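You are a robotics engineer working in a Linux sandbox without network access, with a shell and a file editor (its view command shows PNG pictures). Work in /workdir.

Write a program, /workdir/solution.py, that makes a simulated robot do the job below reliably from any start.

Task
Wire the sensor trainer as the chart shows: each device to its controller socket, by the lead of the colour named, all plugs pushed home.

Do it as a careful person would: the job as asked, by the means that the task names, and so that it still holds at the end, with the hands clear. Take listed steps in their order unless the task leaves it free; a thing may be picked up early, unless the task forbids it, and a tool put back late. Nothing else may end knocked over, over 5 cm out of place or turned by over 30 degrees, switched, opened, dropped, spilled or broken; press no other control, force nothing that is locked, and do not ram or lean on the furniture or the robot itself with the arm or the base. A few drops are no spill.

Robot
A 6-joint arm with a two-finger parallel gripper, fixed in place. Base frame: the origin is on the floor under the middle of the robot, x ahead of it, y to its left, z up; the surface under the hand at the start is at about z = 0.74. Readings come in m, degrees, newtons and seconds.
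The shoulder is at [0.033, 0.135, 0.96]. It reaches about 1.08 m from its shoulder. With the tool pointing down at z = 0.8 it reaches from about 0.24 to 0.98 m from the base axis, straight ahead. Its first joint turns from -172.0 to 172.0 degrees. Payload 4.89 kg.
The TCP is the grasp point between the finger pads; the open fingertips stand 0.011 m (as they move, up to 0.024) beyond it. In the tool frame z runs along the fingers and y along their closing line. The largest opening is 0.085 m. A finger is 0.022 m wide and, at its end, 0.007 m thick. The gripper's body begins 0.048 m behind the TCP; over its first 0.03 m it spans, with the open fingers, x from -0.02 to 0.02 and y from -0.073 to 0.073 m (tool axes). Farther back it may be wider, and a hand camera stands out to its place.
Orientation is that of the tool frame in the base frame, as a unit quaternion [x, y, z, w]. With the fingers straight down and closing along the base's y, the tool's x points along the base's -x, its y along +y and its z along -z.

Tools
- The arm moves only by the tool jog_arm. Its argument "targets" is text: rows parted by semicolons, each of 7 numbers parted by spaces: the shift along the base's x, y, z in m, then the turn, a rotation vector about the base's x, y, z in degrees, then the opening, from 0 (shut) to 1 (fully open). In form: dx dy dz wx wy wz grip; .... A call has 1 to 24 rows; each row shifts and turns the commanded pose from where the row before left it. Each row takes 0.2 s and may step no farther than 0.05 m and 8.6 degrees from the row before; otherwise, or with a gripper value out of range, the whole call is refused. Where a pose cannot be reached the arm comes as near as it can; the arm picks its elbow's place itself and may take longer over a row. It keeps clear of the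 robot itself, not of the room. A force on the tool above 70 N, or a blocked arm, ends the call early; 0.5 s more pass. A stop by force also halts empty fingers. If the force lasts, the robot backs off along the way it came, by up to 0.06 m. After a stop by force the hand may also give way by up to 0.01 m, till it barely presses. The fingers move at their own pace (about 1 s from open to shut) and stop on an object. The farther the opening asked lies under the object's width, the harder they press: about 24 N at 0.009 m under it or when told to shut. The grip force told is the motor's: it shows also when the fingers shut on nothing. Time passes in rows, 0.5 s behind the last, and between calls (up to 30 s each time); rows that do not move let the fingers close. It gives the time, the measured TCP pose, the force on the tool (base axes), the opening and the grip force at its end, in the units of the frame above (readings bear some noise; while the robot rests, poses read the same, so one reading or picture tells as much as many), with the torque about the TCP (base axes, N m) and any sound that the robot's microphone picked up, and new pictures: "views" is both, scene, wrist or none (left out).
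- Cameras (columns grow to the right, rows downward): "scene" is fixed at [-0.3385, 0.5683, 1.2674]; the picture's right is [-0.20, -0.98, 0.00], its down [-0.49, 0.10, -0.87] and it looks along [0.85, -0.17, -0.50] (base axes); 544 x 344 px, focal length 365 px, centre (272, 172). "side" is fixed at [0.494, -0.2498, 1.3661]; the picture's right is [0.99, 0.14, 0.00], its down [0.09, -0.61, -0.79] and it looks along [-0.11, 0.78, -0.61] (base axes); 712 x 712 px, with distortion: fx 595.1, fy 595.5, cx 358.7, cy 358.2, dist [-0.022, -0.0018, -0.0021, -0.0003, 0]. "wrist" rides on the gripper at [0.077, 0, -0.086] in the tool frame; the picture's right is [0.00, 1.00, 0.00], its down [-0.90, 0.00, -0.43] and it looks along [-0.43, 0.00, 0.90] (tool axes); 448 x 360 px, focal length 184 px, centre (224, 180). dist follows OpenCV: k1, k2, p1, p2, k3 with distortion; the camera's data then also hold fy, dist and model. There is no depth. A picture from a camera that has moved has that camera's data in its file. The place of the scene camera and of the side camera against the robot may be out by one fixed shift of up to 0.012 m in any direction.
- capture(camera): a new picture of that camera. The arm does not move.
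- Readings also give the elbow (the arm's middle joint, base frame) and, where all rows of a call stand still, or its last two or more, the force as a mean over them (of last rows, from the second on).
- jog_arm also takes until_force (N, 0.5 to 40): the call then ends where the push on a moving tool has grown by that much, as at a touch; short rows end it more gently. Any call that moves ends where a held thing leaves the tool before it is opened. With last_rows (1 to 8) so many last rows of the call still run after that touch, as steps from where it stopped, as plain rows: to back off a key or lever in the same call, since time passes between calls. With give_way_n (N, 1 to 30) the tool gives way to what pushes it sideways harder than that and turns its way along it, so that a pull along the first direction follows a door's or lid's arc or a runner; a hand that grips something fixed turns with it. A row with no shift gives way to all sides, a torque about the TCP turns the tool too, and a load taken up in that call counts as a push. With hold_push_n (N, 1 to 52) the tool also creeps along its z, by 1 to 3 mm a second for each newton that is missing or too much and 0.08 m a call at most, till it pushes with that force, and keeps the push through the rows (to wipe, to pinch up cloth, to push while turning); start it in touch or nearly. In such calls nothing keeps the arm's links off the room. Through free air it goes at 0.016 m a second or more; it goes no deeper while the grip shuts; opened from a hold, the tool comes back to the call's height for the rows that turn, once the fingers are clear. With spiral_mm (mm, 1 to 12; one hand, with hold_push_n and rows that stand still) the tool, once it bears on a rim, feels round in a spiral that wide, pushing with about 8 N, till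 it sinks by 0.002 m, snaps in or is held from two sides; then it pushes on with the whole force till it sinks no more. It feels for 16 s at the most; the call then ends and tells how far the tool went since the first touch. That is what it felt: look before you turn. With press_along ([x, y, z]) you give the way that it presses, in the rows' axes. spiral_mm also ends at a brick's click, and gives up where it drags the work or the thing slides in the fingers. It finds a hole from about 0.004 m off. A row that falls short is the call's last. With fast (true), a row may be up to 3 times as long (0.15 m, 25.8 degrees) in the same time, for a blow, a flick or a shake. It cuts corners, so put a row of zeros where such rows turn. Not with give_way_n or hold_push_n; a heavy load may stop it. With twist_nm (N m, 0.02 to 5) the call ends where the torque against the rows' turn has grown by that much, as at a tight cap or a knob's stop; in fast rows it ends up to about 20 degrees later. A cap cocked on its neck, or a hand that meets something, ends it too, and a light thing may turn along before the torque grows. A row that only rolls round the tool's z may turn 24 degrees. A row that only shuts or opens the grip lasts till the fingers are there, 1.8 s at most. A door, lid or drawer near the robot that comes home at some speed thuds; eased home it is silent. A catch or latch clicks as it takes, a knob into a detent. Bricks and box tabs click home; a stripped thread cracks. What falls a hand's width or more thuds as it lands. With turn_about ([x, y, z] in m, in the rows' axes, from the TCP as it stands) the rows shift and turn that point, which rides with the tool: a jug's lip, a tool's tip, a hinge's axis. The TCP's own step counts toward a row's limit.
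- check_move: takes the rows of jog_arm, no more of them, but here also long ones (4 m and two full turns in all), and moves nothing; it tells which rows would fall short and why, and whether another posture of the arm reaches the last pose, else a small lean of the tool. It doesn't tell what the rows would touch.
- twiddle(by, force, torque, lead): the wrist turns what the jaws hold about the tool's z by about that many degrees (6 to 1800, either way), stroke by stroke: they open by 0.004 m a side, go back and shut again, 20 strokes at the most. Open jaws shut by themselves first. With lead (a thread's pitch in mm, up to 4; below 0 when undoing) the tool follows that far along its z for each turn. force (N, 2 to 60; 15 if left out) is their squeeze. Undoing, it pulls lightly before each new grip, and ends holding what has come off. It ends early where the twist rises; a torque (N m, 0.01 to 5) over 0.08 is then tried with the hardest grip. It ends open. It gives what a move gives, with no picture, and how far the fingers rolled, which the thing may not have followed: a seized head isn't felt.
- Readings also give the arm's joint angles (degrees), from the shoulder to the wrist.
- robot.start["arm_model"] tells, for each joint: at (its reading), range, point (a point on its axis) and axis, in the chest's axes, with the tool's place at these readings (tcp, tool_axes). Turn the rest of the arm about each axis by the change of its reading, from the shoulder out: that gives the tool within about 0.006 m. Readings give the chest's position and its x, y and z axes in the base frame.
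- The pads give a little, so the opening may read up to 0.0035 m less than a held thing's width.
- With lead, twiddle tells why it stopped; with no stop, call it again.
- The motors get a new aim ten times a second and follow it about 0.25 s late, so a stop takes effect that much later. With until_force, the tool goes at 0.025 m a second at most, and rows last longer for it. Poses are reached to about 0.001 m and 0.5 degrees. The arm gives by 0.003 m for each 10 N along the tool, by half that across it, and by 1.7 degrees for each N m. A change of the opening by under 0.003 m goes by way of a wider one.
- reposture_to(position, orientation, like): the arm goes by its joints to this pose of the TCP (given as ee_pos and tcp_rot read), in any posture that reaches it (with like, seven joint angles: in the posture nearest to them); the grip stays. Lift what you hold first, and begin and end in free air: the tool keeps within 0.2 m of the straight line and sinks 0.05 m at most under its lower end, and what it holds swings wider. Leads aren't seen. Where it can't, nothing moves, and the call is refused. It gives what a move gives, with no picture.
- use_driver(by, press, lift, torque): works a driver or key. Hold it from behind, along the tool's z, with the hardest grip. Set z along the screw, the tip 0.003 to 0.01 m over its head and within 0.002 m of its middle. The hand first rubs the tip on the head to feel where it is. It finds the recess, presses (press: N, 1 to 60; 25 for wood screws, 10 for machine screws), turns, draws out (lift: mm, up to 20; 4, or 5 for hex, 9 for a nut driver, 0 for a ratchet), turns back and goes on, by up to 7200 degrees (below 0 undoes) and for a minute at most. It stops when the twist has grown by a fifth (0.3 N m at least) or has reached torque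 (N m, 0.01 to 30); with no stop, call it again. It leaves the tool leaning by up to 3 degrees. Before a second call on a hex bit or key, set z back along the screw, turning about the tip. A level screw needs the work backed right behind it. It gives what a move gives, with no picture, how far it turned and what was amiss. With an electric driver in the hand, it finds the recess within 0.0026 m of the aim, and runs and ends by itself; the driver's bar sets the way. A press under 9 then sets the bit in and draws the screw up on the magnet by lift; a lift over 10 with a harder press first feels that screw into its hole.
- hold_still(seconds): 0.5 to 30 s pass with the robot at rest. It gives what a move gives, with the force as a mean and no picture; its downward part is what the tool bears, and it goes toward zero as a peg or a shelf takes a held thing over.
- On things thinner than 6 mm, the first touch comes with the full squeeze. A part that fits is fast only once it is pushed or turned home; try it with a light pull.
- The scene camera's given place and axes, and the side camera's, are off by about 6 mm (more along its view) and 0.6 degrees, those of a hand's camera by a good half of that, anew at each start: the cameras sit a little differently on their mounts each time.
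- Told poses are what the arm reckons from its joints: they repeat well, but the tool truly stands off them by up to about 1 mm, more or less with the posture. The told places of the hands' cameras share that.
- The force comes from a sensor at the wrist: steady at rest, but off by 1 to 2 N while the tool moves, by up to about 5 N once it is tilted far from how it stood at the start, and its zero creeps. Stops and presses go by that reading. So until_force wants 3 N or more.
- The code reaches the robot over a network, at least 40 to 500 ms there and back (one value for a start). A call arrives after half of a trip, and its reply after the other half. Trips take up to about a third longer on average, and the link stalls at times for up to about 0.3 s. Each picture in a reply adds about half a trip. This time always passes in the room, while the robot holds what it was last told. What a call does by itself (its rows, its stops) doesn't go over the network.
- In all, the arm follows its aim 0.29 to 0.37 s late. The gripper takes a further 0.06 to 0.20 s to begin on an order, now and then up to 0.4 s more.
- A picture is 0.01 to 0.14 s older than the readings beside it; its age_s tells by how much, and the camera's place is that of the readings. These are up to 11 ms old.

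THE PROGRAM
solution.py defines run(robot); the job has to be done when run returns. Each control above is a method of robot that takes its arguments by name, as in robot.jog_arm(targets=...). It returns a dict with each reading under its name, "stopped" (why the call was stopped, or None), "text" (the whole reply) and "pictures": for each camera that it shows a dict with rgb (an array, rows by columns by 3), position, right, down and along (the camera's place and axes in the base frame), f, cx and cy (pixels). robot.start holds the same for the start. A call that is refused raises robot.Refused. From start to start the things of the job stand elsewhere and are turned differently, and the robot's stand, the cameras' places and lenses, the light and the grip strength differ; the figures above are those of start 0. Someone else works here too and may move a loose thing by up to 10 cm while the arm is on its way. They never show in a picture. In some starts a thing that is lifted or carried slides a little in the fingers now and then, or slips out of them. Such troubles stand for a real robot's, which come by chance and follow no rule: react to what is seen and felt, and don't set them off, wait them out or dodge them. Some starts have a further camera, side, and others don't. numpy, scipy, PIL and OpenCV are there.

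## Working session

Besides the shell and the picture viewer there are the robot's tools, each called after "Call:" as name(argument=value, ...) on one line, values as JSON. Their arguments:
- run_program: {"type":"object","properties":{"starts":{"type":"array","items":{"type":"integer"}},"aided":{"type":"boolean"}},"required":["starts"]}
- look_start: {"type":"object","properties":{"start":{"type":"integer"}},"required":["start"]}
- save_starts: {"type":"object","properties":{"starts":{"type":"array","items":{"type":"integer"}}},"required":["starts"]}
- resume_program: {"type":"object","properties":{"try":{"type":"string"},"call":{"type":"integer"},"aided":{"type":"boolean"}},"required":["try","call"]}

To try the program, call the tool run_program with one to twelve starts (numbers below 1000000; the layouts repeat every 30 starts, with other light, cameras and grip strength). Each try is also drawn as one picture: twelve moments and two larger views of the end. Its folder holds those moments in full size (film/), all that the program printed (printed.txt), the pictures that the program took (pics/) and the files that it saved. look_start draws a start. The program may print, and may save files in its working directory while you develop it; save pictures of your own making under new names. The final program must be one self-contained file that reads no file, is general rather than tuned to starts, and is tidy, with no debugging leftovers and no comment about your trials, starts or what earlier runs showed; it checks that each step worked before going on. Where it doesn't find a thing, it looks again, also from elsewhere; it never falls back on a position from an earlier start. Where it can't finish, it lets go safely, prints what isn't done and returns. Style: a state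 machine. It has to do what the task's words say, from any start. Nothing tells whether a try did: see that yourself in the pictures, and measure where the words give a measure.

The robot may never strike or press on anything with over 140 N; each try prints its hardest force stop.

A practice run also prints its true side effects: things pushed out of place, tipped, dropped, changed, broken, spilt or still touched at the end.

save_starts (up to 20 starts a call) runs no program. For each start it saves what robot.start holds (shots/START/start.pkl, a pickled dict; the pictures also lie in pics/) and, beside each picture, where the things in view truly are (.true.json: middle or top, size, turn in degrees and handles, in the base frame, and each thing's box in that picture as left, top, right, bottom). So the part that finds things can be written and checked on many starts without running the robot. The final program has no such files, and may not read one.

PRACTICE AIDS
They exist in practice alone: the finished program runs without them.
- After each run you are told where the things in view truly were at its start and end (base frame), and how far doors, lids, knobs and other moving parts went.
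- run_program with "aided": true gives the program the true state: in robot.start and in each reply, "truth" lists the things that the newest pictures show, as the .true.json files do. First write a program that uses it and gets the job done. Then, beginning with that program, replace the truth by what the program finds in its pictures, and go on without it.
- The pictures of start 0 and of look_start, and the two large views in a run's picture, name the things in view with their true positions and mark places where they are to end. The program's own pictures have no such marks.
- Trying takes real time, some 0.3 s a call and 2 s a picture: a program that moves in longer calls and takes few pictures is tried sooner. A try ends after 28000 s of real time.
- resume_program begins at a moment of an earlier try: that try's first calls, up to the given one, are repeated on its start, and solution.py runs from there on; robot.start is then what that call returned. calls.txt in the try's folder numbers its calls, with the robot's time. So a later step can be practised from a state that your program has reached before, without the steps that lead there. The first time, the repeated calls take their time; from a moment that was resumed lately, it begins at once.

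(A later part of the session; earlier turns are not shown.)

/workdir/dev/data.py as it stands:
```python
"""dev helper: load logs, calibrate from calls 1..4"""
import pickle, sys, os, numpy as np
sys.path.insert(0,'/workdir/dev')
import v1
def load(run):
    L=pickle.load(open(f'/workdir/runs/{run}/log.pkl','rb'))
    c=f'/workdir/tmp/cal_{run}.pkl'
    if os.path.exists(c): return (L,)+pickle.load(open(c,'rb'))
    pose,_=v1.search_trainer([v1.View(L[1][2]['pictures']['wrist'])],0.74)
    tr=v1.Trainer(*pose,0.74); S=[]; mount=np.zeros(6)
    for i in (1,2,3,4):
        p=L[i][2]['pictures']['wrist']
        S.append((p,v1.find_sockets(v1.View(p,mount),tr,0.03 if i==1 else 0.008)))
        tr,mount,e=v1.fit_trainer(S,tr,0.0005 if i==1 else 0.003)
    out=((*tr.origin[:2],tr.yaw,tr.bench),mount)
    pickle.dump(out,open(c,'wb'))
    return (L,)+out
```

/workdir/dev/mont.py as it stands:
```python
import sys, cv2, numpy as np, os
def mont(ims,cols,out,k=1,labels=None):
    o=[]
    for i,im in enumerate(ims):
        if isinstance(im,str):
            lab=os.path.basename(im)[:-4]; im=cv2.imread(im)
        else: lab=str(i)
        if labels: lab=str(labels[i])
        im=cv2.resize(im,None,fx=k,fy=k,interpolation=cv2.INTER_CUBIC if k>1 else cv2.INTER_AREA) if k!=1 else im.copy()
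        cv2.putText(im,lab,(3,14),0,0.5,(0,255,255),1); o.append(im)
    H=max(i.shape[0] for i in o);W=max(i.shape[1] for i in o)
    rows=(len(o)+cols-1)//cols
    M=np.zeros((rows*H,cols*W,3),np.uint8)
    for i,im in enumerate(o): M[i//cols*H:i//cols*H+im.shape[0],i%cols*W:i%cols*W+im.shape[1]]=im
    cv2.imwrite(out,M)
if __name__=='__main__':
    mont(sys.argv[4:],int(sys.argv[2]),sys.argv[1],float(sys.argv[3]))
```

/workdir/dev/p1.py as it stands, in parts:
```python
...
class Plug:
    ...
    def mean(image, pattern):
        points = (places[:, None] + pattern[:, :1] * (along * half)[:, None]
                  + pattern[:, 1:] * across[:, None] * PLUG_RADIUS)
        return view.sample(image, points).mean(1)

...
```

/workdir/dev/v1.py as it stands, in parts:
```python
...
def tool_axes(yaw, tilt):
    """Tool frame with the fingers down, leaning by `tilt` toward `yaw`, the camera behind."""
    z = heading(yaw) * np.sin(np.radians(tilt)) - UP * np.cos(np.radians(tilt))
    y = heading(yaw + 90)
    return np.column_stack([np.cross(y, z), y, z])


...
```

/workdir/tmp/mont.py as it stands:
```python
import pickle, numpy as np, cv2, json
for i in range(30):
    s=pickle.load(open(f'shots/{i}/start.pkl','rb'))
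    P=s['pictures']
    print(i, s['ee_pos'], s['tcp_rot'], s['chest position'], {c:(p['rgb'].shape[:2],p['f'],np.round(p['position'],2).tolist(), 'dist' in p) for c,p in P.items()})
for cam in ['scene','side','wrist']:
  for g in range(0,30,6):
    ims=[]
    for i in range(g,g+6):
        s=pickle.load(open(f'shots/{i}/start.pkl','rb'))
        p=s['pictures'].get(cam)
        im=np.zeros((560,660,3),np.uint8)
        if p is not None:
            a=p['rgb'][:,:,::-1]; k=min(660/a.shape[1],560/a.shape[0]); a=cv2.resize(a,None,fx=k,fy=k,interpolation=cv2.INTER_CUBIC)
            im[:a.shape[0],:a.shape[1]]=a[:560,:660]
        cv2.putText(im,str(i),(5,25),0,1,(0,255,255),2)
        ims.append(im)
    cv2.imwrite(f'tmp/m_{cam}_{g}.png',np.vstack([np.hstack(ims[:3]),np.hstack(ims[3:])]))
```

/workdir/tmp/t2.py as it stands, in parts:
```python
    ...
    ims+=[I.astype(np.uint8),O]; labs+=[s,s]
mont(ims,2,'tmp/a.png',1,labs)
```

```bash
cd /workdir; cat > dev/a_head.py <<'E'
"""Wires the sensor trainer as its chart shows.

Each lead is lifted by one plug until it hangs free of the others, its lower plug is laid down near
that plug's socket, and then both plugs are pushed home in turn. Places by the trainer are given as
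(right, deep, high): along its front, into it, and above the bench. Lengths are in m, angles in degrees.
"""
import heapq
from collections import Counter
from dataclasses import dataclass, field

import cv2
import numpy as np
from scipy.optimize import least_squares
from scipy.spatial.transform import Rotation

UP = np.array([0.0, 0.0, 1.0])
BENCH_GUESS = 0.74

# The trainer: its sockets' places along the front, and its height.
SOCKETS = {
    "LIGHT SENSOR": -0.310, "START BUTTON": -0.248, "METAL SENSOR": -0.186,
    "IN 1": -0.126, "IN 2": -0.084, "IN 3": -0.042, "IN 4": 0.0,
    "OUT 1": 0.042, "OUT 2": 0.084, "OUT 3": 0.126,
    "BUZZER": 0.186, "SIGNAL LAMP": 0.248,
}
SOCKET_HEIGHT = 0.050
TRAINER_TOP = 0.077

# The leads: hue and chroma of the coloured ones, and the plugs' barrels.
HUES = {"yellow": (52.0, 1.0), "green": (132.0, 0.45), "blue": (224.0, 0.7), "red": (2.0, 0.85)}
COLOURS = (*HUES, "white")
PLUG_RADIUS = 0.0075
PLUG_HALF_LENGTH = 0.015
SEATED_DEEP = -0.016

# The hand.
FULL_OPENING = 0.085
GRASP_OPENING = 0.028
CAMERA_ON_TOOL = np.array([0.077, 0.0, -0.086])
PLUGGING_TILT = 15.0
TRAVEL_HEIGHT = 0.16


# ---------------------------------------------------------------- geometry

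def heading(yaw):
    """Level unit vector at `yaw` degrees."""
    return np.array([np.cos(np.radians(yaw)), np.sin(np.radians(yaw)), 0.0])


def wrap(angle):
    return (angle + 180.0) % 360.0 - 180.0


def ramp(x, low, high):
    """0 at `low`, 1 at `high`, straight in between."""
    return np.clip((x - low) / (high - low), 0.0, 1.0)


def lattice(*axes):
    """All combinations of the values, one in each row."""
    return np.stack(np.meshgrid(*axes), -1).reshape(-1, len(axes))


def disc(size):
    return cv2.getStructuringElement(cv2.MORPH_ELLIPSE, (size, size))


def sample(image, pixels, outside=0.0):
    """Values of an image at (column, row) places."""
    flat = np.clip(pixels.reshape(-1, 2), -9, 9999).astype(np.float32)
    count = len(flat)
    flat = np.resize(flat, (count // 1024 + 1, 1024, 2))
    values = cv2.remap(image, flat, None, cv2.INTER_LINEAR, borderValue=(outside,) * 3)
    return values.reshape((-1,) + image.shape[2:])[:count].reshape(pixels.shape[:-1] + image.shape[2:])


class View:
    """A picture with its camera; `mount` corrects the camera's told place."""

    def __init__(self, picture, mount=np.zeros(6)):
        self.rgb = picture["rgb"].astype(np.float32)
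        told = np.array([picture["right"], picture["down"], picture["along"]], float)
        self.position = np.asarray(picture["position"]) + mount[:3] @ told
        self.axes = Rotation.from_rotvec(mount[3:]).as_matrix().T @ told
        self.focal = np.array([picture["f"], picture.get("fy", picture["f"])])
        self.centre = np.array([picture["cx"], picture["cy"]]) - 0.5
        self.dist = picture.get("dist")

    def project(self, points):
        local = (points - self.position) @ self.axes.T
        xy = local[..., :2] / np.maximum(local[..., 2:], 1e-3)
        if self.dist is not None:
            k1, k2, p1, p2, k3 = self.dist
            x, y = xy[..., 0], xy[..., 1]
            r2 = np.minimum(x * x + y * y, 2.0)
            gain = 1 + r2 * (k1 + r2 * (k2 + r2 * k3))
            xy = np.stack([x * gain + 2 * p1 * x * y + p2 * (r2 + 2 * x * x),
                           y * gain + 2 * p2 * x * y + p1 * (r2 + 2 * y * y)], -1)
        return xy * self.focal + self.centre

    def sample(self, image, points, outside=0.0):
        """Values of `image` where the points are seen."""
        return sample(image, self.project(points), outside)


class Trainer:
    """The trainer's frame."""

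    def __init__(self, x, y, yaw, bench):
        self.origin = np.array([x, y, bench])
        self.yaw = yaw
        self.bench = bench
        self.inward = heading(yaw)
        self.right = heading(yaw - 90)
        self.axes = np.array([self.right, self.inward, UP])

    def point(self, right, deep, high):
        return self.origin + np.stack(np.broadcast_arrays(right, deep, high), -1) @ self.axes

    def local(self, point):
        return (point - self.origin) @ self.axes.T

    def socket(self, name):
        return self.point(SOCKETS[name], 0.0, SOCKET_HEIGHT)

    def is_hit_by(self, points):
        """Whether any point is within the trainer or the devices on it, with a small margin."""
        right, deep, high = self.local(points).T
        body = (deep > -0.005) & (high < TRAINER_TOP + 0.005)
        devices = (deep > 0.015) & (high < 0.15) & (np.abs(right) > 0.15)
        return np.any((body | devices) & (np.abs(right + 0.03) < 0.32))


# ---------------------------------------------------------------- finding the trainer

def grey_balanced(rgb):
    """The picture scaled so that its dull, bright parts are about (1, 1, 1)."""
    pixels = rgb.reshape(-1, 3)[::7]
    level = pixels.mean(1)
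    return rgb / np.maximum(np.median(pixels[level >= np.median(level)], axis=0), 1.0)


def trainer_maps(view):
    """How navy, orange and pale each pixel is."""
    r, g, b = np.moveaxis(grey_balanced(cv2.GaussianBlur(view.rgb, (0, 0), 0.8)), -1, 0)
    blueness = (b - r) / (b + r + 0.05)
    navy = (ramp(blueness, 0.10, 0.18) * ramp(b, 0.9, 0.7) * ramp(b, 0.12, 0.2)
            * ramp((g - r) / (np.abs(b - r) + 0.01), 0.25, 0.35))
    orange = ramp(-blueness, 0.3, 0.45) * ramp(g / (r + 0.01), 0.35, 0.45) * ramp(g / (r + 0.01), 0.8, 0.7)
    pale = ramp(g, 0.45, 0.7) * ramp(np.abs(blueness), 0.16, 0.1)
    return np.dstack([navy, orange, pale]).astype(np.float32)


def trainer_pattern():
    """Points (right, deep, high) on and around the trainer, and weights for navy, orange and pale there."""
    rows = []
    for right in np.linspace(-0.143, 0.143, 15):
        for deep, high in ((0.0, 0.013), (0.0, 0.037), (0.022, TRAINER_TOP), (0.055, TRAINER_TOP)):
            rows.append((right, deep, high, 1 / 60, 0, 0))
        for deep, high in ((-0.012, 0.0), (0.07, TRAINER_TOP)):
            rows.append((right, deep, high, -1 / 60, 0, 0))
    for right in (right for right in SOCKETS.values() if abs(right) > 0.15):
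        for side in (-0.018, 0.018):
            for deep, high in ((0.0, 0.04), (0.0, 0.065), (0.008, TRAINER_TOP)):
                rows.append((right + side, deep, high, -1 / 60, 0, 1 / 100))
    for high in (0.10, 0.11, 0.12):
        rows.append((SOCKETS["SIGNAL LAMP"], 0.04, high, 0, 0.1, 0))
    rows = np.array(rows)
    return rows[:, :3], rows[:, 3:]


def placed(pattern, poses, bench):
    """The pattern's points for each trainer pose (x, y, yaw)."""
    turn = np.radians(poses[:, 2:])
    cos, sin = np.cos(turn), np.sin(turn)
    return np.stack([poses[:, :1] + pattern[:, 0] * sin + pattern[:, 1] * cos,
                     poses[:, 1:2] - pattern[:, 0] * cos + pattern[:, 1] * sin,
                     bench + pattern[:, 2] + 0 * turn], -1)


def search_trainer(view, bench):
    """The trainer, roughly, from its colours, and how well it matches."""
    maps = trainer_maps(view)
    pattern, weights = trainer_pattern()

    def best_of(poses):
        scores = (view.sample(maps, placed(pattern, poses, bench)) * weights).sum((1, 2))
        return poses[np.argmax(scores)], scores.max()

    cells = lattice(*[np.arange(-1.2, 1.2, 0.015)] * 2, [bench + SOCKET_HEIGHT])
    cells = cells[np.abs(np.hypot(cells[:, 0], cells[:, 1]) - 0.75) < 0.42]
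    cells = cells[np.argsort(-view.sample(cv2.blur(maps[..., 0], (7, 7)), cells))[:500]]
    outward = np.degrees(np.arctan2(cells[:, 1], cells[:, 0]))
    pose, score = best_of(np.concatenate([np.column_stack([cells[:, :2], outward + turn])
                                          for turn in range(-72, 73, 6)]))
    for size in (0.008, 0.008, 0.004, 0.002):
        pose, score = best_of(pose + lattice(*[np.arange(-4, 5)] * 3) * [size, size, size * 250])
    return Trainer(*pose, bench), score


def align_with_holes(view, trainer):
    """The trainer shifted so that its row of sockets falls on dark spots in light rings."""
    grey = grey_balanced(view.rgb).mean(2).astype(np.float32)
    smooth = cv2.GaussianBlur(grey, (0, 0), 0.7)
    ring = np.min([np.roll(smooth, np.round(3 * heading(turn)[:2]).astype(int), (0, 1))
                   for turn in range(0, 360, 45)], 0)
    holes = cv2.GaussianBlur(np.clip(ring - smooth, 0, 0.3), (0, 0), 1.2)
    pattern = np.array([(right, 0.0, SOCKET_HEIGHT) for right in SOCKETS.values()])
    shifts = np.arange(-0.04, 0.04, 0.002)
    poses = lattice(shifts, shifts, np.arange(-6, 6, 0.4)) + [*trainer.origin[:2], trainer.yaw]
    scores = np.sqrt(view.sample(holes, placed(pattern, poses, trainer.bench))).sum(1)
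    return Trainer(*poses[np.argmax(scores)], trainer.bench)


def peak(scores):
    """Place (column, row) and height of the maximum, finer than a cell; None at the border."""
    row, col = np.unravel_index(np.argmax(scores), scores.shape)
    if not (0 < row < scores.shape[0] - 1 and 0 < col < scores.shape[1] - 1):
        return None, 0.0

    def offset(a, b, c):
        return (c - a) / (2 * (2 * b - a - c) + 1e-9)

    return (np.array([col + offset(*scores[row, col - 1:col + 2]),
                      row + offset(*scores[row - 1:row + 2, col])]), scores[row, col])


def find_sockets(view, trainer, reach=0.008):
    """Pixels of the empty sockets (dark hole in a light ring) within `reach` of their places."""
    cell, half = 0.00025, 27
    radius = np.hypot(*np.meshgrid(*[np.arange(-half, half + 1) * cell] * 2))
    ring = cv2.GaussianBlur((radius > 0.0032).astype(np.float32), (0, 0), 4.0)
    mask = (radius < 0.0062).astype(np.float32)
    swing = mask * (ring - ring[mask > 0].mean())
    span = int(reach / cell)
    grid = np.arange(-span - half, span + half + 1) * cell
    grey = grey_balanced(view.rgb).mean(2).astype(np.float32)
    found = {}
    for name, right in SOCKETS.items():
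        patch = view.sample(grey, trainer.point(right + grid, 0.0, SOCKET_HEIGHT - grid[:, None]))
        scores = np.nan_to_num(cv2.matchTemplate(patch, ring, cv2.TM_CCOEFF_NORMED, mask=mask),
                               posinf=0.0, neginf=0.0)
        contrast = cv2.matchTemplate(patch, swing, cv2.TM_CCORR) / (swing ** 2).sum()
        place, score = peak(scores * (contrast > 0.2))
        if score > 0.9:
            shift = (place - span) * cell
            found[name] = view.project(trainer.point(right + shift[0], 0.0, SOCKET_HEIGHT - shift[1]))
    return found


def fit_trainer(sightings, trainer):
    """Trainer pose and camera mount that best explain the sockets seen; also the pixel misfit."""
    def misfit(x):
        model = Trainer(*x[:4])
        errors = []
        for picture, found in sightings:
            view = View(picture, x[4:])
            errors += [view.project(model.socket(name)) - pixel for name, pixel in found.items()]
        return np.concatenate([np.ravel(errors), x[4:7] / 0.01, x[7:] / 0.02, [(x[3] - BENCH_GUESS) / 0.01]])

    guess = np.concatenate([trainer.origin[:2], [trainer.yaw, trainer.bench], np.zeros(6)])
    fit = least_squares(misfit, guess, loss="soft_l1", f_scale=0.4, x_scale=[1e-3, 1e-3, 0.1] + [1e-3] * 7)
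    return Trainer(*fit.x[:4]), fit.x[4:], np.median(np.abs(fit.fun[:-7]))
E
cat > tmp/t3.py <<'E'
import sys,os,pickle,time
exec(open('dev/a_head.py').read())
for run in sorted(os.listdir('runs')):
    if run[:3] not in('007','006'): continue
    L=pickle.load(open(f'runs/{run}/log.pkl','rb'))
    p=L[1][2]['pictures']['wrist']; t0,sc=search_trainer(View(p),0.74); t=time.time(); tr=align_with_holes(View(p),t0); t=time.time()-t
    t1=tr; S=[]; mount=np.zeros(6); o=''
    for i in (1,2,3,4):
        p=L[i][2]['pictures']['wrist']
        S.append((p,find_sockets(View(p,mount),tr)))
        tr,mount,e=fit_trainer(S,tr); o+=f' {len(S[-1][1])}'
    print(run,round(sc,2),tr.local(t0.origin)[:2].round(3),tr.local(t1.origin)[:2].round(3),round(t1.yaw-tr.yaw,1),o,tr.origin.round(4),round(tr.yaw,2),round(e,3),round(t,2))
E
python3 tmp/t3.py
```

```text
006_start0 1.26 [-0.001  0.   ] [-0.002  0.001] 0.2  12 11 11 11 [0.5444 0.5166 0.7405] 44.97 0.034 0.09
006_start20 1.21 [-0.001  0.004] [0.001 0.004] -0.1  12 11 11 11 [ 0.8982 -0.1209  0.7399] -0.04 0.059 0.09
006_start25 1.2 [ 0.001 -0.   ] [ 0.001 -0.   ] 0.4  12 10 11 11 [ 0.7505 -0.1206  0.7401] -0.01 0.051 0.07
006_start3 1.18 [ 0.009 -0.001] [ 0.005 -0.003] -0.2  12 7 9 11 [ 0.7506 -0.0703  0.7403] 0.1 0.072 0.08
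007_start1 1.02 [0.003 0.001] [-0.002  0.003] 1.1  9 10 11 11 [ 0.516  -0.5453  0.7409] -45.01 0.036 0.07
007_start13 1.04 [ 0.006 -0.002] [-0.002 -0.002] -0.6  12 11 11 11 [ 0.85   -0.0691  0.7404] 0.05 0.036 0.08
007_start14 1.21 [0.001 0.007] [-0.001  0.007] 0.5  10 7 7 11 [ 0.7504 -0.1207  0.7412] 0.06 0.058 0.06
007_start18 1.09 [-0.003 -0.006] [-0.003 -0.006] 0.5  12 8 10 11 [ 0.9002 -0.0672  0.7393] -0.08 0.047 0.07
007_start2 1.24 [ 0.006 -0.004] [ 0.002 -0.006] 0.2  12 11 10 11 [ 0.8503 -0.0706  0.7407] -0.25 0.047 0.09
007_start22 1.13 [0.004 0.005] [0.002 0.003] 0.2  12 11 11 11 [ 0.7506 -0.0715  0.7405] 0.07 0.055 0.08
007_start24 0.97 [-0.011  0.001] [-0.01   0.003] 0.1  12 9 9 11 [0.5798 0.5501 0.7405] 45.05 0.038 0.09
007_start28 1.32 [0.002 0.   ] [-0.002  0.   ] -0.1  12 11 11 11 [0.6987 0.0299 0.7403] 0.1 0.044 0.08
007_start4 1.0 [-0.004  0.021] [-0.     0.003] 0.1  12 8 10 11 [ 0.7506 -0.1693  0.7408] 0.03 0.065 0.09
007_start5 1.08 [ 0.005 -0.002] [0.001 0.   ] 0.1  12 9 10 11 [ 0.8487 -0.0706  0.7409] 0.19 0.068 0.08
007_start6 1.07 [-0.001 -0.002] [ 0.001 -0.002] 0.3  12 7 9 11 [ 0.7006 -0.1706  0.7406] 0.12 0.07 0.09
007_start9 1.17 [-0.003  0.002] [-0.001  0.002] -0.0  12 11 11 11 [ 0.7499 -0.1715  0.7425] 0.09 0.037 0.08
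```

```bash
cd /workdir; cat > dev/b_leads.py <<'E'


# ---------------------------------------------------------------- finding the leads

@dataclass
class Plug:
    colour: str
    place: np.ndarray
    yaw: float
    score: float


class LeadView(View):
    """A view of the bench, with maps (0 to 1) of what each pixel looks like."""

    def __init__(self, picture, mount, trainer):
        super().__init__(picture, mount)
        self.trainer = trainer
        spots = trainer.point(np.linspace(-0.4, 0.3, 70)[:, None], np.linspace(-0.28, -0.02, 26), 0.0)
        bench = self.sample(self.rgb, spots).reshape(-1, 3)
        bench = bench[bench.min(1) > 70]
        rgb = self.rgb / np.median(bench, axis=0) if len(bench) > 20 else grey_balanced(self.rgb)
        rgb = rgb.astype(np.float32)
        hue, saturation, value = np.moveaxis(cv2.cvtColor(rgb, cv2.COLOR_RGB2HSV), -1, 0)
        maps = {colour: (ramp(saturation * value / full, 0.15, 0.65) * ramp(np.abs(wrap(hue - own)), 24, 14)
                         * ramp(saturation, 0.1, 0.25)) for colour, (own, full) in HUES.items()}

        light = cv2.GaussianBlur(rgb.min(2), (0, 0), 0.6)
        ground = cv2.morphologyEx(cv2.GaussianBlur(light, (0, 0), 1.4), cv2.MORPH_CLOSE, disc(21))
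        wide, thin = (np.maximum(cv2.morphologyEx(ground, cv2.MORPH_OPEN, disc(size)), 0.85) for size in (35, 11))
        maps["white"] = ramp(light / wide, 1.04, 1.15) * ramp(saturation, 0.2, 0.12)
        maps["white cable"] = maps["white"] * ramp(light / thin, 1.02, 1.08)
        maps["dark"] = ramp(value / wide, 0.75, 0.35)
        smooth = cv2.blur(rgb, (3, 3))
        maps["not bench"] = np.maximum(ramp(np.ptp(smooth, axis=2) / (smooth.max(2) + 0.01), 0.06, 0.12),
                                       ramp(smooth.max(2), 0.6, 0.45))
        self.maps = {name: image.astype(np.float32) for name, image in maps.items()}

    def plug_scores(self, colour, places, yaws):
        """How well level plugs at these poses match: the barrel's outline, and boot and cable behind it."""
        turn = np.radians(yaws)
        axis = np.stack([np.cos(turn), np.sin(turn), 0 * turn], -1)
        sight = places - self.position
        sight /= np.linalg.norm(sight, axis=-1, keepdims=True)
        across = np.cross(axis, sight)
        spread = np.linalg.norm(across, axis=-1, keepdims=True)
        across /= spread
        half = PLUG_HALF_LENGTH * spread + 0.7 * PLUG_RADIUS * np.sqrt(np.maximum(1 - spread ** 2, 0))
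        outline = np.stack([np.cross(sight, across) * half, across * PLUG_RADIUS], 1)

        def barrel(*patterns):
            return self.sample(self.maps[colour], places[:, None] + np.vstack(patterns) @ outline).mean(1)

        def tail(name, *lengths):
            return self.sample(self.maps[name], places[:, None] - np.c_[list(lengths)] * axis[:, None]).mean(1)

        inside = barrel(lattice([-0.8, -0.55, -0.2, 0.2, 0.55, 0.8], [-0.7, 0.7]), lattice([-0.3, 0.3, 0.85], [0]))
        outside = barrel(lattice(np.linspace(-0.75, 0.75, 5), [-1.3, 1.3]), lattice([-1.15, 1.15], [-0.65, 0.65]),
                         [(1.2, 0)])
        return (inside - outside) * (0.65 + 0.2 * tail("dark", 0.019, 0.021, 0.023)
                                     + 0.15 * tail(colour, 0.029, 0.033, 0.037))

    def best_plug(self, colour, poses, high):
        """The best match at or near the poses (x, y, yaw), at this height."""
        for size in (0.002, 0.001, 0.0005, 0.0):
            places = np.column_stack([poses[:, :2], np.full(len(poses), self.trainer.bench + high)])
            scores = self.plug_scores(colour, places, poses[:, 2])
            best = np.argmax(scores)
            plug = Plug(colour, places[best], wrap(poses[best, 2]), scores[best])
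            poses = poses[best] + lattice(*[np.arange(-2, 3)] * 3) * [size, size, size * 3000]
        return plug

    def loose_plugs(self, colour, rights, deeps):
        """The plugs of a colour that lie on the bench within these ranges."""
        places = self.trainer.point(np.arange(*rights, 0.002), np.arange(*deeps, 0.002)[:, None], PLUG_RADIUS)
        filled = cv2.blur(self.sample(self.maps[colour], places), (5, 5))
        plugs = []
        for _ in range(10):
            cell = np.unravel_index(np.argmax(filled), filled.shape)
            if filled[cell] < 0.5:
                break
            plug = self.best_plug(colour, np.array([(*(places[cell] + shift * heading(yaw))[:2], yaw) for shift, yaw
                                                    in lattice(np.arange(-4, 5) * 0.003, range(0, 360, 12))]),
                                  PLUG_RADIUS)
            for centre in (plug.place, places[cell]):
                filled[np.linalg.norm(places - centre, axis=-1) < 0.015] = 0
            if plug.score > 0.4 and self.trainer.local(plug.place)[1] < -PLUG_RADIUS:
                plugs.append(plug)
        return plugs

    def seated_plug(self, colour, socket):
        """The best match for a plug in this socket."""
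        places = self.trainer.point(SOCKETS[socket], SEATED_DEEP - np.arange(0, 0.01, 0.002), 0.0)
        return self.best_plug(colour, np.column_stack([places[:, :2], np.full(len(places), self.trainer.yaw)]),
                              SOCKET_HEIGHT)


class Survey:
    """The leads and the free bench in front of the trainer, as maps seen from above."""

    CELL = 0.0015
    RIGHTS = np.arange(-0.54, 0.42, CELL)
    DEEPS = np.arange(-0.295, -0.006, CELL)

    def __init__(self, views, trainer, seated):
        self.trainer = trainer
        self.cells = trainer.point(self.RIGHTS, self.DEEPS[:, None], 0.003)
        nearest = np.argmin([np.abs(self.RIGHTS - trainer.local(view.position)[0]) for view in views], 0)

        def from_above(name, outside=0.0):
            return sum(view.sample(view.maps[name], self.cells, outside) * (nearest == index)
                       for index, view in enumerate(views)).astype(np.float32)

        self.loose = {colour: self.distinct(views, colour)[:2 - list(seated.values()).count(colour)]
                      for colour in COLOURS}
        self.cover = {}
        for colour in COLOURS:
            ends = [plug.place for plug in self.loose[colour]]
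            ends += [trainer.socket(name) for name in seated if seated[name] == colour]
            self.cover[colour] = self.lead_cover(from_above(colour if colour in HUES else "white cable"), ends)
            for plug in self.loose[colour]:
                self.cover[colour][self.beside(plug, (-0.02, 0.015), (0, 0.0065))] = 1.0
        leads = cv2.dilate((sum(self.cover.values()) > 0.3).astype(np.uint8), disc(13))
        other = ((from_above("not bench", 1.0) > 0.6) & (leads == 0)).astype(np.uint8)
        self.other_things = cv2.morphologyEx(other, cv2.MORPH_OPEN, disc(7)) > 0

    def distinct(self, views, colour):
        """The loose plugs of a colour, each from the view that shows it best; the clearest first."""
        sightings = []
        for view in views:
            right = self.trainer.local(view.position)[0]
            for plug in view.loose_plugs(colour, (right - 0.22, right + 0.22), (-0.33, -0.008)):
                sightings.append((plug.score - 0.5 * np.linalg.norm((plug.place - view.position)[:2]), plug))
        plugs = []
        for _, plug in sorted(sightings, key=lambda sighting: -sighting[0]):
            if all(np.linalg.norm(plug.place - other.place) > 0.014 for other in plugs):
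                plugs.append(plug)
        return plugs

    def lead_cover(self, cover, ends):
        """The part of a colour's map that hangs together with the lead's ends."""
        _, parts = cv2.connectedComponents(cv2.dilate((cover > 0.3).astype(np.uint8), disc(21)))
        near = np.zeros(cover.shape, bool)
        for end in ends:
            near |= self.distance_from(end) < 0.04
        return cover * np.isin(parts, parts[near & (parts > 0)])

    def distance_from(self, point):
        return np.linalg.norm(self.cells[..., :2] - point[:2], axis=-1)

    def beside(self, plug, along, across):
        """The cells within a range along the plug, and within a range to either side of its axis."""
        ahead = (self.cells - plug.place) @ heading(plug.yaw)
        aside = np.abs((self.cells - plug.place) @ heading(plug.yaw + 90))
        return (along[0] <= ahead) & (ahead <= along[1]) & (across[0] <= aside) & (aside <= across[1])

    def bridged(self, colour):
        """A lead's map with the short gaps filled in where something lies across it."""
        def line(length, angle):
            half = int(length / self.CELL / 2)
            end = np.round(half * heading(angle)[:2]).astype(int)
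            return cv2.line(np.zeros((2 * half + 1,) * 2, np.uint8), tuple(half - end), tuple(half + end), 1)

        return np.max([cv2.morphologyEx(cv2.morphologyEx(self.cover[colour], cv2.MORPH_OPEN, line(0.010, angle)),
                                        cv2.MORPH_CLOSE, line(0.032, angle)) for angle in range(0, 180, 10)], 0)

    def crossings(self):
        """(lower colour, upper colour, place) wherever one lead lies across another."""
        hidden = {colour: self.bridged(colour) - self.cover[colour] for colour in COLOURS}
        found = []
        for first, second in combinations(COLOURS, 2):
            votes = (ramp(hidden[first] * self.cover[second], 0.15, 0.5)
                     - ramp(hidden[second] * self.cover[first], 0.15, 0.5))
            count, parts = cv2.connectedComponents(cv2.dilate((votes != 0).astype(np.uint8), disc(5)))
            for part in range(1, count):
                vote = votes[parts == part].sum()
                if abs(vote) > 1.0:
                    lower, upper = (first, second) if vote > 0 else (second, first)
                    found.append((lower, upper, self.cells[parts == part].mean(0)))
        return found

    def touches_others(self, colour):
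        near = cv2.dilate((self.cover[colour] > 0.4).astype(np.uint8), disc(15)) > 0
        return any(cover[near].sum() > 3 for other, cover in self.cover.items() if other != colour)

    def middle(self, colour):
        """The middle of a lead's cable."""
        return np.average(self.cells.reshape(-1, 3), 0, self.cover[colour].ravel() + 1e-9)

    def clear_spot(self, colour, right, deep, rights):
        """A place near (right, deep) for a plug of this lead, clear of all else, and how poor it is."""
        taken = self.other_things | (sum(cover for other, cover in self.cover.items() if other != colour) > 0.3)
        room = cv2.distanceTransform((~taken).astype(np.uint8), cv2.DIST_L2, 5) * self.CELL
        across, deeps = np.meshgrid(self.RIGHTS, self.DEEPS)
        cost = (np.maximum(0.045 - room, 0) + 0.2 * np.hypot(across - right, deeps - deep)
                + ((across < rights[0]) | (across > rights[1]) | (deeps > -0.07) | (deeps < -0.2)))
        cell = np.unravel_index(np.argmin(cost), cost.shape)
        return (across[cell], deeps[cell]), cost[cell]


# ---------------------------------------------------------------- choosing what to move

def tool_axes(yaw, tilt):
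    """Tool frame with the fingers down, leaning by `tilt` toward `yaw`, the camera behind."""
    z = heading(yaw) * np.sin(np.radians(tilt)) - UP * np.cos(np.radians(tilt))
    y = heading(yaw + 90)
    return np.column_stack([np.cross(y, z), y, z])


HAND_OUTLINE = np.vstack([
    lattice([-0.011, 0.011], [-0.022, 0.022], [0.024]), lattice([-0.014, 0.014], [-0.03, 0.03], [-0.014]),
    lattice([-0.01, 0.01], [-0.046, 0.046], [-0.027]), lattice([-0.008, 0.008], [-0.066, 0.066], [-0.07]),
    lattice([-0.04, 0.04], [-0.03, 0.03], [-0.065]), lattice([-0.075], [-0.03, 0.03], [-0.09]),
    lattice(*[[-0.018, 0.018]] * 3) + CAMERA_ON_TOOL,
])


def grasp_place(plug, tilt):
    """The TCP's place with the fingertips beside the plug's barrel, level with its underside."""
    axes = tool_axes(plug.yaw, tilt)
    lowest = -(HAND_OUTLINE[:4] @ axes[2]).min()
    return plug.place - heading(plug.yaw) * (0.005 + 0.02 * np.sin(np.radians(tilt))) + UP * (lowest - PLUG_RADIUS)


def grasp_tilt(plug, trainer):
    """The lean with which the hand can take the plug and stay clear of the trainer, or None."""
    for tilt in (PLUGGING_TILT, 0.0, 30.0, -15.0, -30.0):
        if not trainer.is_hit_by(grasp_place(plug, tilt) + HAND_OUTLINE @ tool_axes(plug.yaw, tilt).T):
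            return tilt
    return None


class Planner:
    """Picks the next lead to move so that leads on top go first and none is wired over a loose one."""

    HERE, WIRED = "here", "wired"
    LANES = np.arange(-0.43, 0.32, 0.04).round(2)
    LANE_HALF_WIDTH = 0.055

    def __init__(self, survey, chart, seated, mishaps, times_parked):
        self.survey, self.chart, self.times_parked = survey, chart, times_parked
        self.wired = set(seated.values())
        self.leads = [colour for colour in chart if colour not in self.wired and survey.loose[colour]]
        crossings = survey.crossings()
        self.grips = {colour: [self.rate(plug, crossings, mishaps) for plug in survey.loose[colour]]
                      for colour in self.leads}
        self.lanes = [lane for lane in self.LANES if survey.other_things[
            np.ix_(survey.DEEPS > -0.26, np.abs(survey.RIGHTS - lane) < self.LANE_HALF_WIDTH + 0.01)].mean() < 0.005]
        self.clash = lru_cache(None)(self.clash)

    def rate(self, plug, crossings, mishaps):
        """(plug, its own cost to pick up, the cost that each other lead adds while it lies where it is)."""
        survey = self.survey
        own = {PLUGGING_TILT: 0.0, None: 50.0}.get(grasp_tilt(plug, survey.trainer), 2.0) + (1.0 - plug.score)
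        own += 1.5 * sum(colour == plug.colour and np.linalg.norm(place - plug.place) < 0.03
                         for colour, place in mishaps)
        fingers = survey.beside(plug, (-0.02, 0.01), (0.009, 0.024))
        barrel = survey.beside(plug, (-0.03, 0.015), (0.0, 0.008))
        added = {colour: cover[fingers].sum() / 80 + (colour != plug.colour) * cover[barrel].sum() / 40
                 for colour, cover in survey.cover.items()}
        for lower, upper, place in crossings:
            if lower == plug.colour:
                ways = [np.linalg.norm(place - end.place) for end in survey.loose[lower]]
                added[upper] += 1.0 + 2.0 * (1 - np.linalg.norm(place - plug.place) / sum(ways))
        return plug, own + added.pop(plug.colour), added

    def span(self, colour, place):
        """From where to where along the bench a lead reaches when it is wired or lies in a lane."""
        if place == self.WIRED:
            left, right = sorted(SOCKETS[name] for name in self.chart[colour])
            return left - 0.025, right + 0.025
        return place - self.LANE_HALF_WIDTH, place + self.LANE_HALF_WIDTH

    def clash(self, colour, place, other, other_place):
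        """The cost of laying a lead at `place` with another one at `other_place`."""
        left, right = self.span(colour, place)
        if other_place != self.HERE:
            other_left, other_right = self.span(other, other_place)
            shared = ramp(min(right, other_right) - max(left, other_left), 0.0, 0.06)
            return shared * (3.0 if other_place != self.WIRED else 0.0 if place == self.WIRED else 1.5)
        survey = self.survey
        cable = survey.cover[other][np.ix_(survey.DEEPS > -0.24, (left < survey.RIGHTS) & (survey.RIGHTS < right))]
        plugs = sum(left < survey.trainer.local(plug.place)[0] < right for plug in survey.loose[other])
        return 1.4 * ramp(cable.sum(), 20, 200) + 0.8 * plugs

    def moves(self, places):
        """(cost, colour, plug, goal) for each move that is open with the leads at these places."""
        for colour in self.leads:
            if places[colour] == self.WIRED:
                continue
            lift, plug, goals = 0.0, None, [self.WIRED]
            if places[colour] == self.HERE:
                lift, plug = min(((own + sum(cost for other, cost in added.items()
                                             if other in self.wired or places.get(other) == self.HERE), plug)
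                                  for plug, own, added in self.grips[colour]), key=lambda grip: grip[0])
                goals += self.lanes
            for goal in goals:
                clash = sum(self.clash(colour, goal, other, place) for other, place in places.items()
                            if other != colour)
                if goal == self.WIRED:
                    yield lift + clash, colour, plug, goal
                elif clash < 1.6:
                    yield lift + clash + 1.0 + self.times_parked[colour] + 0.3 * abs(goal), colour, plug, goal

    def next_move(self):
        """(plug, goal) of the first move in the cheapest way to wire all leads; goal is WIRED or a lane."""
        places = {colour: self.WIRED for colour in self.wired} | {colour: self.HERE for colour in self.leads}
        least = {colour: min(own for _, own, _ in grips) for colour, grips in self.grips.items()}
        order = count()
        queue = [(0.0, 0.0, next(order), places, None)]
        seen = set()
        while True:
            _, cost, _, places, first = heapq.heappop(queue)
            if all(place == self.WIRED for place in places.values()):
                return first
            if tuple(places.values()) not in seen:
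                seen.add(tuple(places.values()))
                for step, colour, plug, goal in self.moves(places):
                    after = places | {colour: goal}
                    ahead = sum(least[lead] for lead in self.leads if after[lead] == self.HERE)
                    heapq.heappush(queue, (cost + step + ahead, cost + step, next(order), after,
                                           first or (plug, goal)))
E
sed -i 's/^from dataclasses import dataclass, field/from dataclasses import dataclass\nfrom functools import lru_cache\nfrom itertools import combinations, count/' dev/a_head.py
sed -i 's/^    count = len(flat)/    size = len(flat)/; s/(count \/\/ 1024 + 1/(size \/\/ 1024 + 1/; s/\[:count\]/[:size]/' dev/a_head.py
sed -i 's/            count, parts = cv2.connectedComponents(cv2.dilate((votes/            number, parts = cv2.connectedComponents(cv2.dilate((votes/; s/for part in range(1, count):/for part in range(1, number):/' dev/b_leads.py
cat > tmp/t4.py <<'E'
import sys,time; sys.path.insert(0,'dev')
from data import load
from mont import mont
exec(open('dev/a_head.py').read()+open('dev/b_leads.py').read())
CHART = {"yellow": ("LIGHT SENSOR", "IN 2"), "green": ("START BUTTON", "IN 4"), "blue": ("METAL SENSOR", "IN 1"), "red": ("SIGNAL LAMP","OUT 1"), "white": ("BUZZER","OUT 3")}
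PAL=np.array([(0,220,255),(0,200,0),(255,80,0),(0,0,255),(255,255,255)])
def draw(sv):
    M=np.dstack([sv.cover[c] for c in COLOURS])
    O=np.clip(M@PAL+sv.other_things[...,None]*70,0,255).astype(np.uint8)
    def px(p):
        l=sv.trainer.local(p); return (int((l[0]-sv.RIGHTS[0])/sv.CELL),int((l[1]-sv.DEEPS[0])/sv.CELL))
    for lo,up,p in sv.crossings(): cv2.circle(O,px(p),7,[int(x) for x in PAL[COLOURS.index(lo)]],1)
    for c in COLOURS:
        for p in sv.loose[c]: cv2.line(O,px(p.place),px(p.place+0.025*heading(p.yaw)),(255,0,255),1)
    return O[::-1].copy()
if __name__=='__main__':
  ims=[];labs=[]
  for s in sys.argv[1:]:
    L,p,mount=load('007_start'+s); tr=Trainer(*p)
    t=time.time(); sv=Survey([LeadView(L[i][2]['pictures']['wrist'],mount,tr) for i in (5,6,7)],tr,{}); t1=time.time()
    pl=Planner(sv,CHART,{},[],Counter()); t2=time.time(); plug,goal=pl.next_move()
    print(s,plug.colour,tr.local(plug.place).round(2)[:2],goal,'lanes',pl.lanes[0],pl.lanes[-1],len(pl.lanes),'t',round(t1-t,1),round(t2-t1,1),round(time.time()-t2,1),{c[0]:[round(float(o+sum(a.values())),1) for _,o,a in g] for c,g in pl.grips.items()})
    ims.append(draw(sv)); labs.append(s)
  mont(ims,2,'tmp/a.png',1,labs)
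E
python3 tmp/t4.py 1 2 4 5 6 9 13 14 18 22 24 28
```

```text
1 white [ 0.21 -0.13] 0.25 lanes -0.31 0.25 11 t 0.9 0.1 0.1 {'y': [6.1, 6.2], 'g': [0.1, 0.3], 'b': [4.1, 4.1], 'r': [0.5, 0.8], 'w': [0.0, 0.1]}
2 white [ 0.31 -0.03] wired lanes -0.31 0.25 11 t 0.8 0.1 0.1 {'y': [0.1, 0.3], 'g': [0.1, 0.1], 'b': [0.8, 0.1], 'r': [0.0, 0.1], 'w': [0.1, 2.1]}
4 blue [ 0.08 -0.04] wired lanes -0.31 0.21 6 t 0.8 0.1 0.0 {'y': [0.1, 0.2], 'g': [0.0, 0.6], 'b': [0.2, 0.2], 'r': [0.2, 0.3], 'w': [0.0, 0.0]}
5 blue [ 0.08 -0.03] 0.05 lanes -0.31 0.25 11 t 0.9 0.1 0.1 {'y': [7.2, 6.0], 'g': [0.1, 0.1], 'b': [0.2, 0.2], 'r': [0.1, 0.4], 'w': [2.1]}
6 red [-0.19 -0.13] 0.25 lanes -0.31 0.25 11 t 0.8 0.1 0.1 {'y': [4.2, 4.3], 'g': [2.0, 2.2], 'b': [2.1, 2.3], 'r': [3.2, 2.3], 'w': [0.6, 0.1]}
9 white [ 0.28 -0.09] wired lanes -0.31 0.25 11 t 0.7 0.1 0.2 {'y': [0.1, 0.1], 'g': [0.7, 0.1], 'b': [2.1, 2.1], 'r': [0.3, 0.1], 'w': [2.0, 2.1]}
13 white [ 0.26 -0.18] wired lanes -0.31 0.21 10 t 1.6 0.2 0.1 {'y': [0.1, 0.3], 'g': [2.1, 2.1], 'b': [2.1, 2.1], 'r': [0.1, 0.1], 'w': [0.0, 0.0]}
14 blue [ 0.14 -0.03] wired lanes -0.31 0.25 11 t 1.1 0.1 0.3 {'y': [0.2, 0.2], 'g': [0.1, 0.1], 'b': [0.3, 0.2], 'r': [0.7, 0.2], 'w': [0.1, 0.3]}
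18 yellow [-0.02 -0.09] -0.31 lanes -0.31 0.25 12 t 1.4 0.2 0.3 {'y': [0.2, 0.2], 'g': [0.0, 0.3], 'b': [0.1, 0.1], 'r': [4.2, 4.5], 'w': [0.0, 0.0]}
22 blue [ 0.06 -0.02] wired lanes -0.31 0.25 11 t 1.0 0.1 0.1 {'y': [0.1, 0.1], 'g': [0.0, 0.1], 'b': [0.3, 0.1], 'r': [0.2, 0.3], 'w': [0.0, 0.1]}
24 yellow [ 0.02 -0.12] wired lanes -0.31 0.21 11 t 0.8 0.1 0.1 {'y': [0.2, 0.3], 'g': [0.1, 0.2], 'b': [0.2, 0.2], 'r': [2.3], 'w': [0.0, 0.1]}
28 blue [ 0.1  -0.03] -0.23 lanes -0.31 0.25 11 t 1.2 0.2 0.2 {'y': [3.9, 5.5], 'g': [0.1, 0.3], 'b': [4.0, 4.2], 'r': [8.0, 58.2], 'w': [1.9, 2.9]}
```

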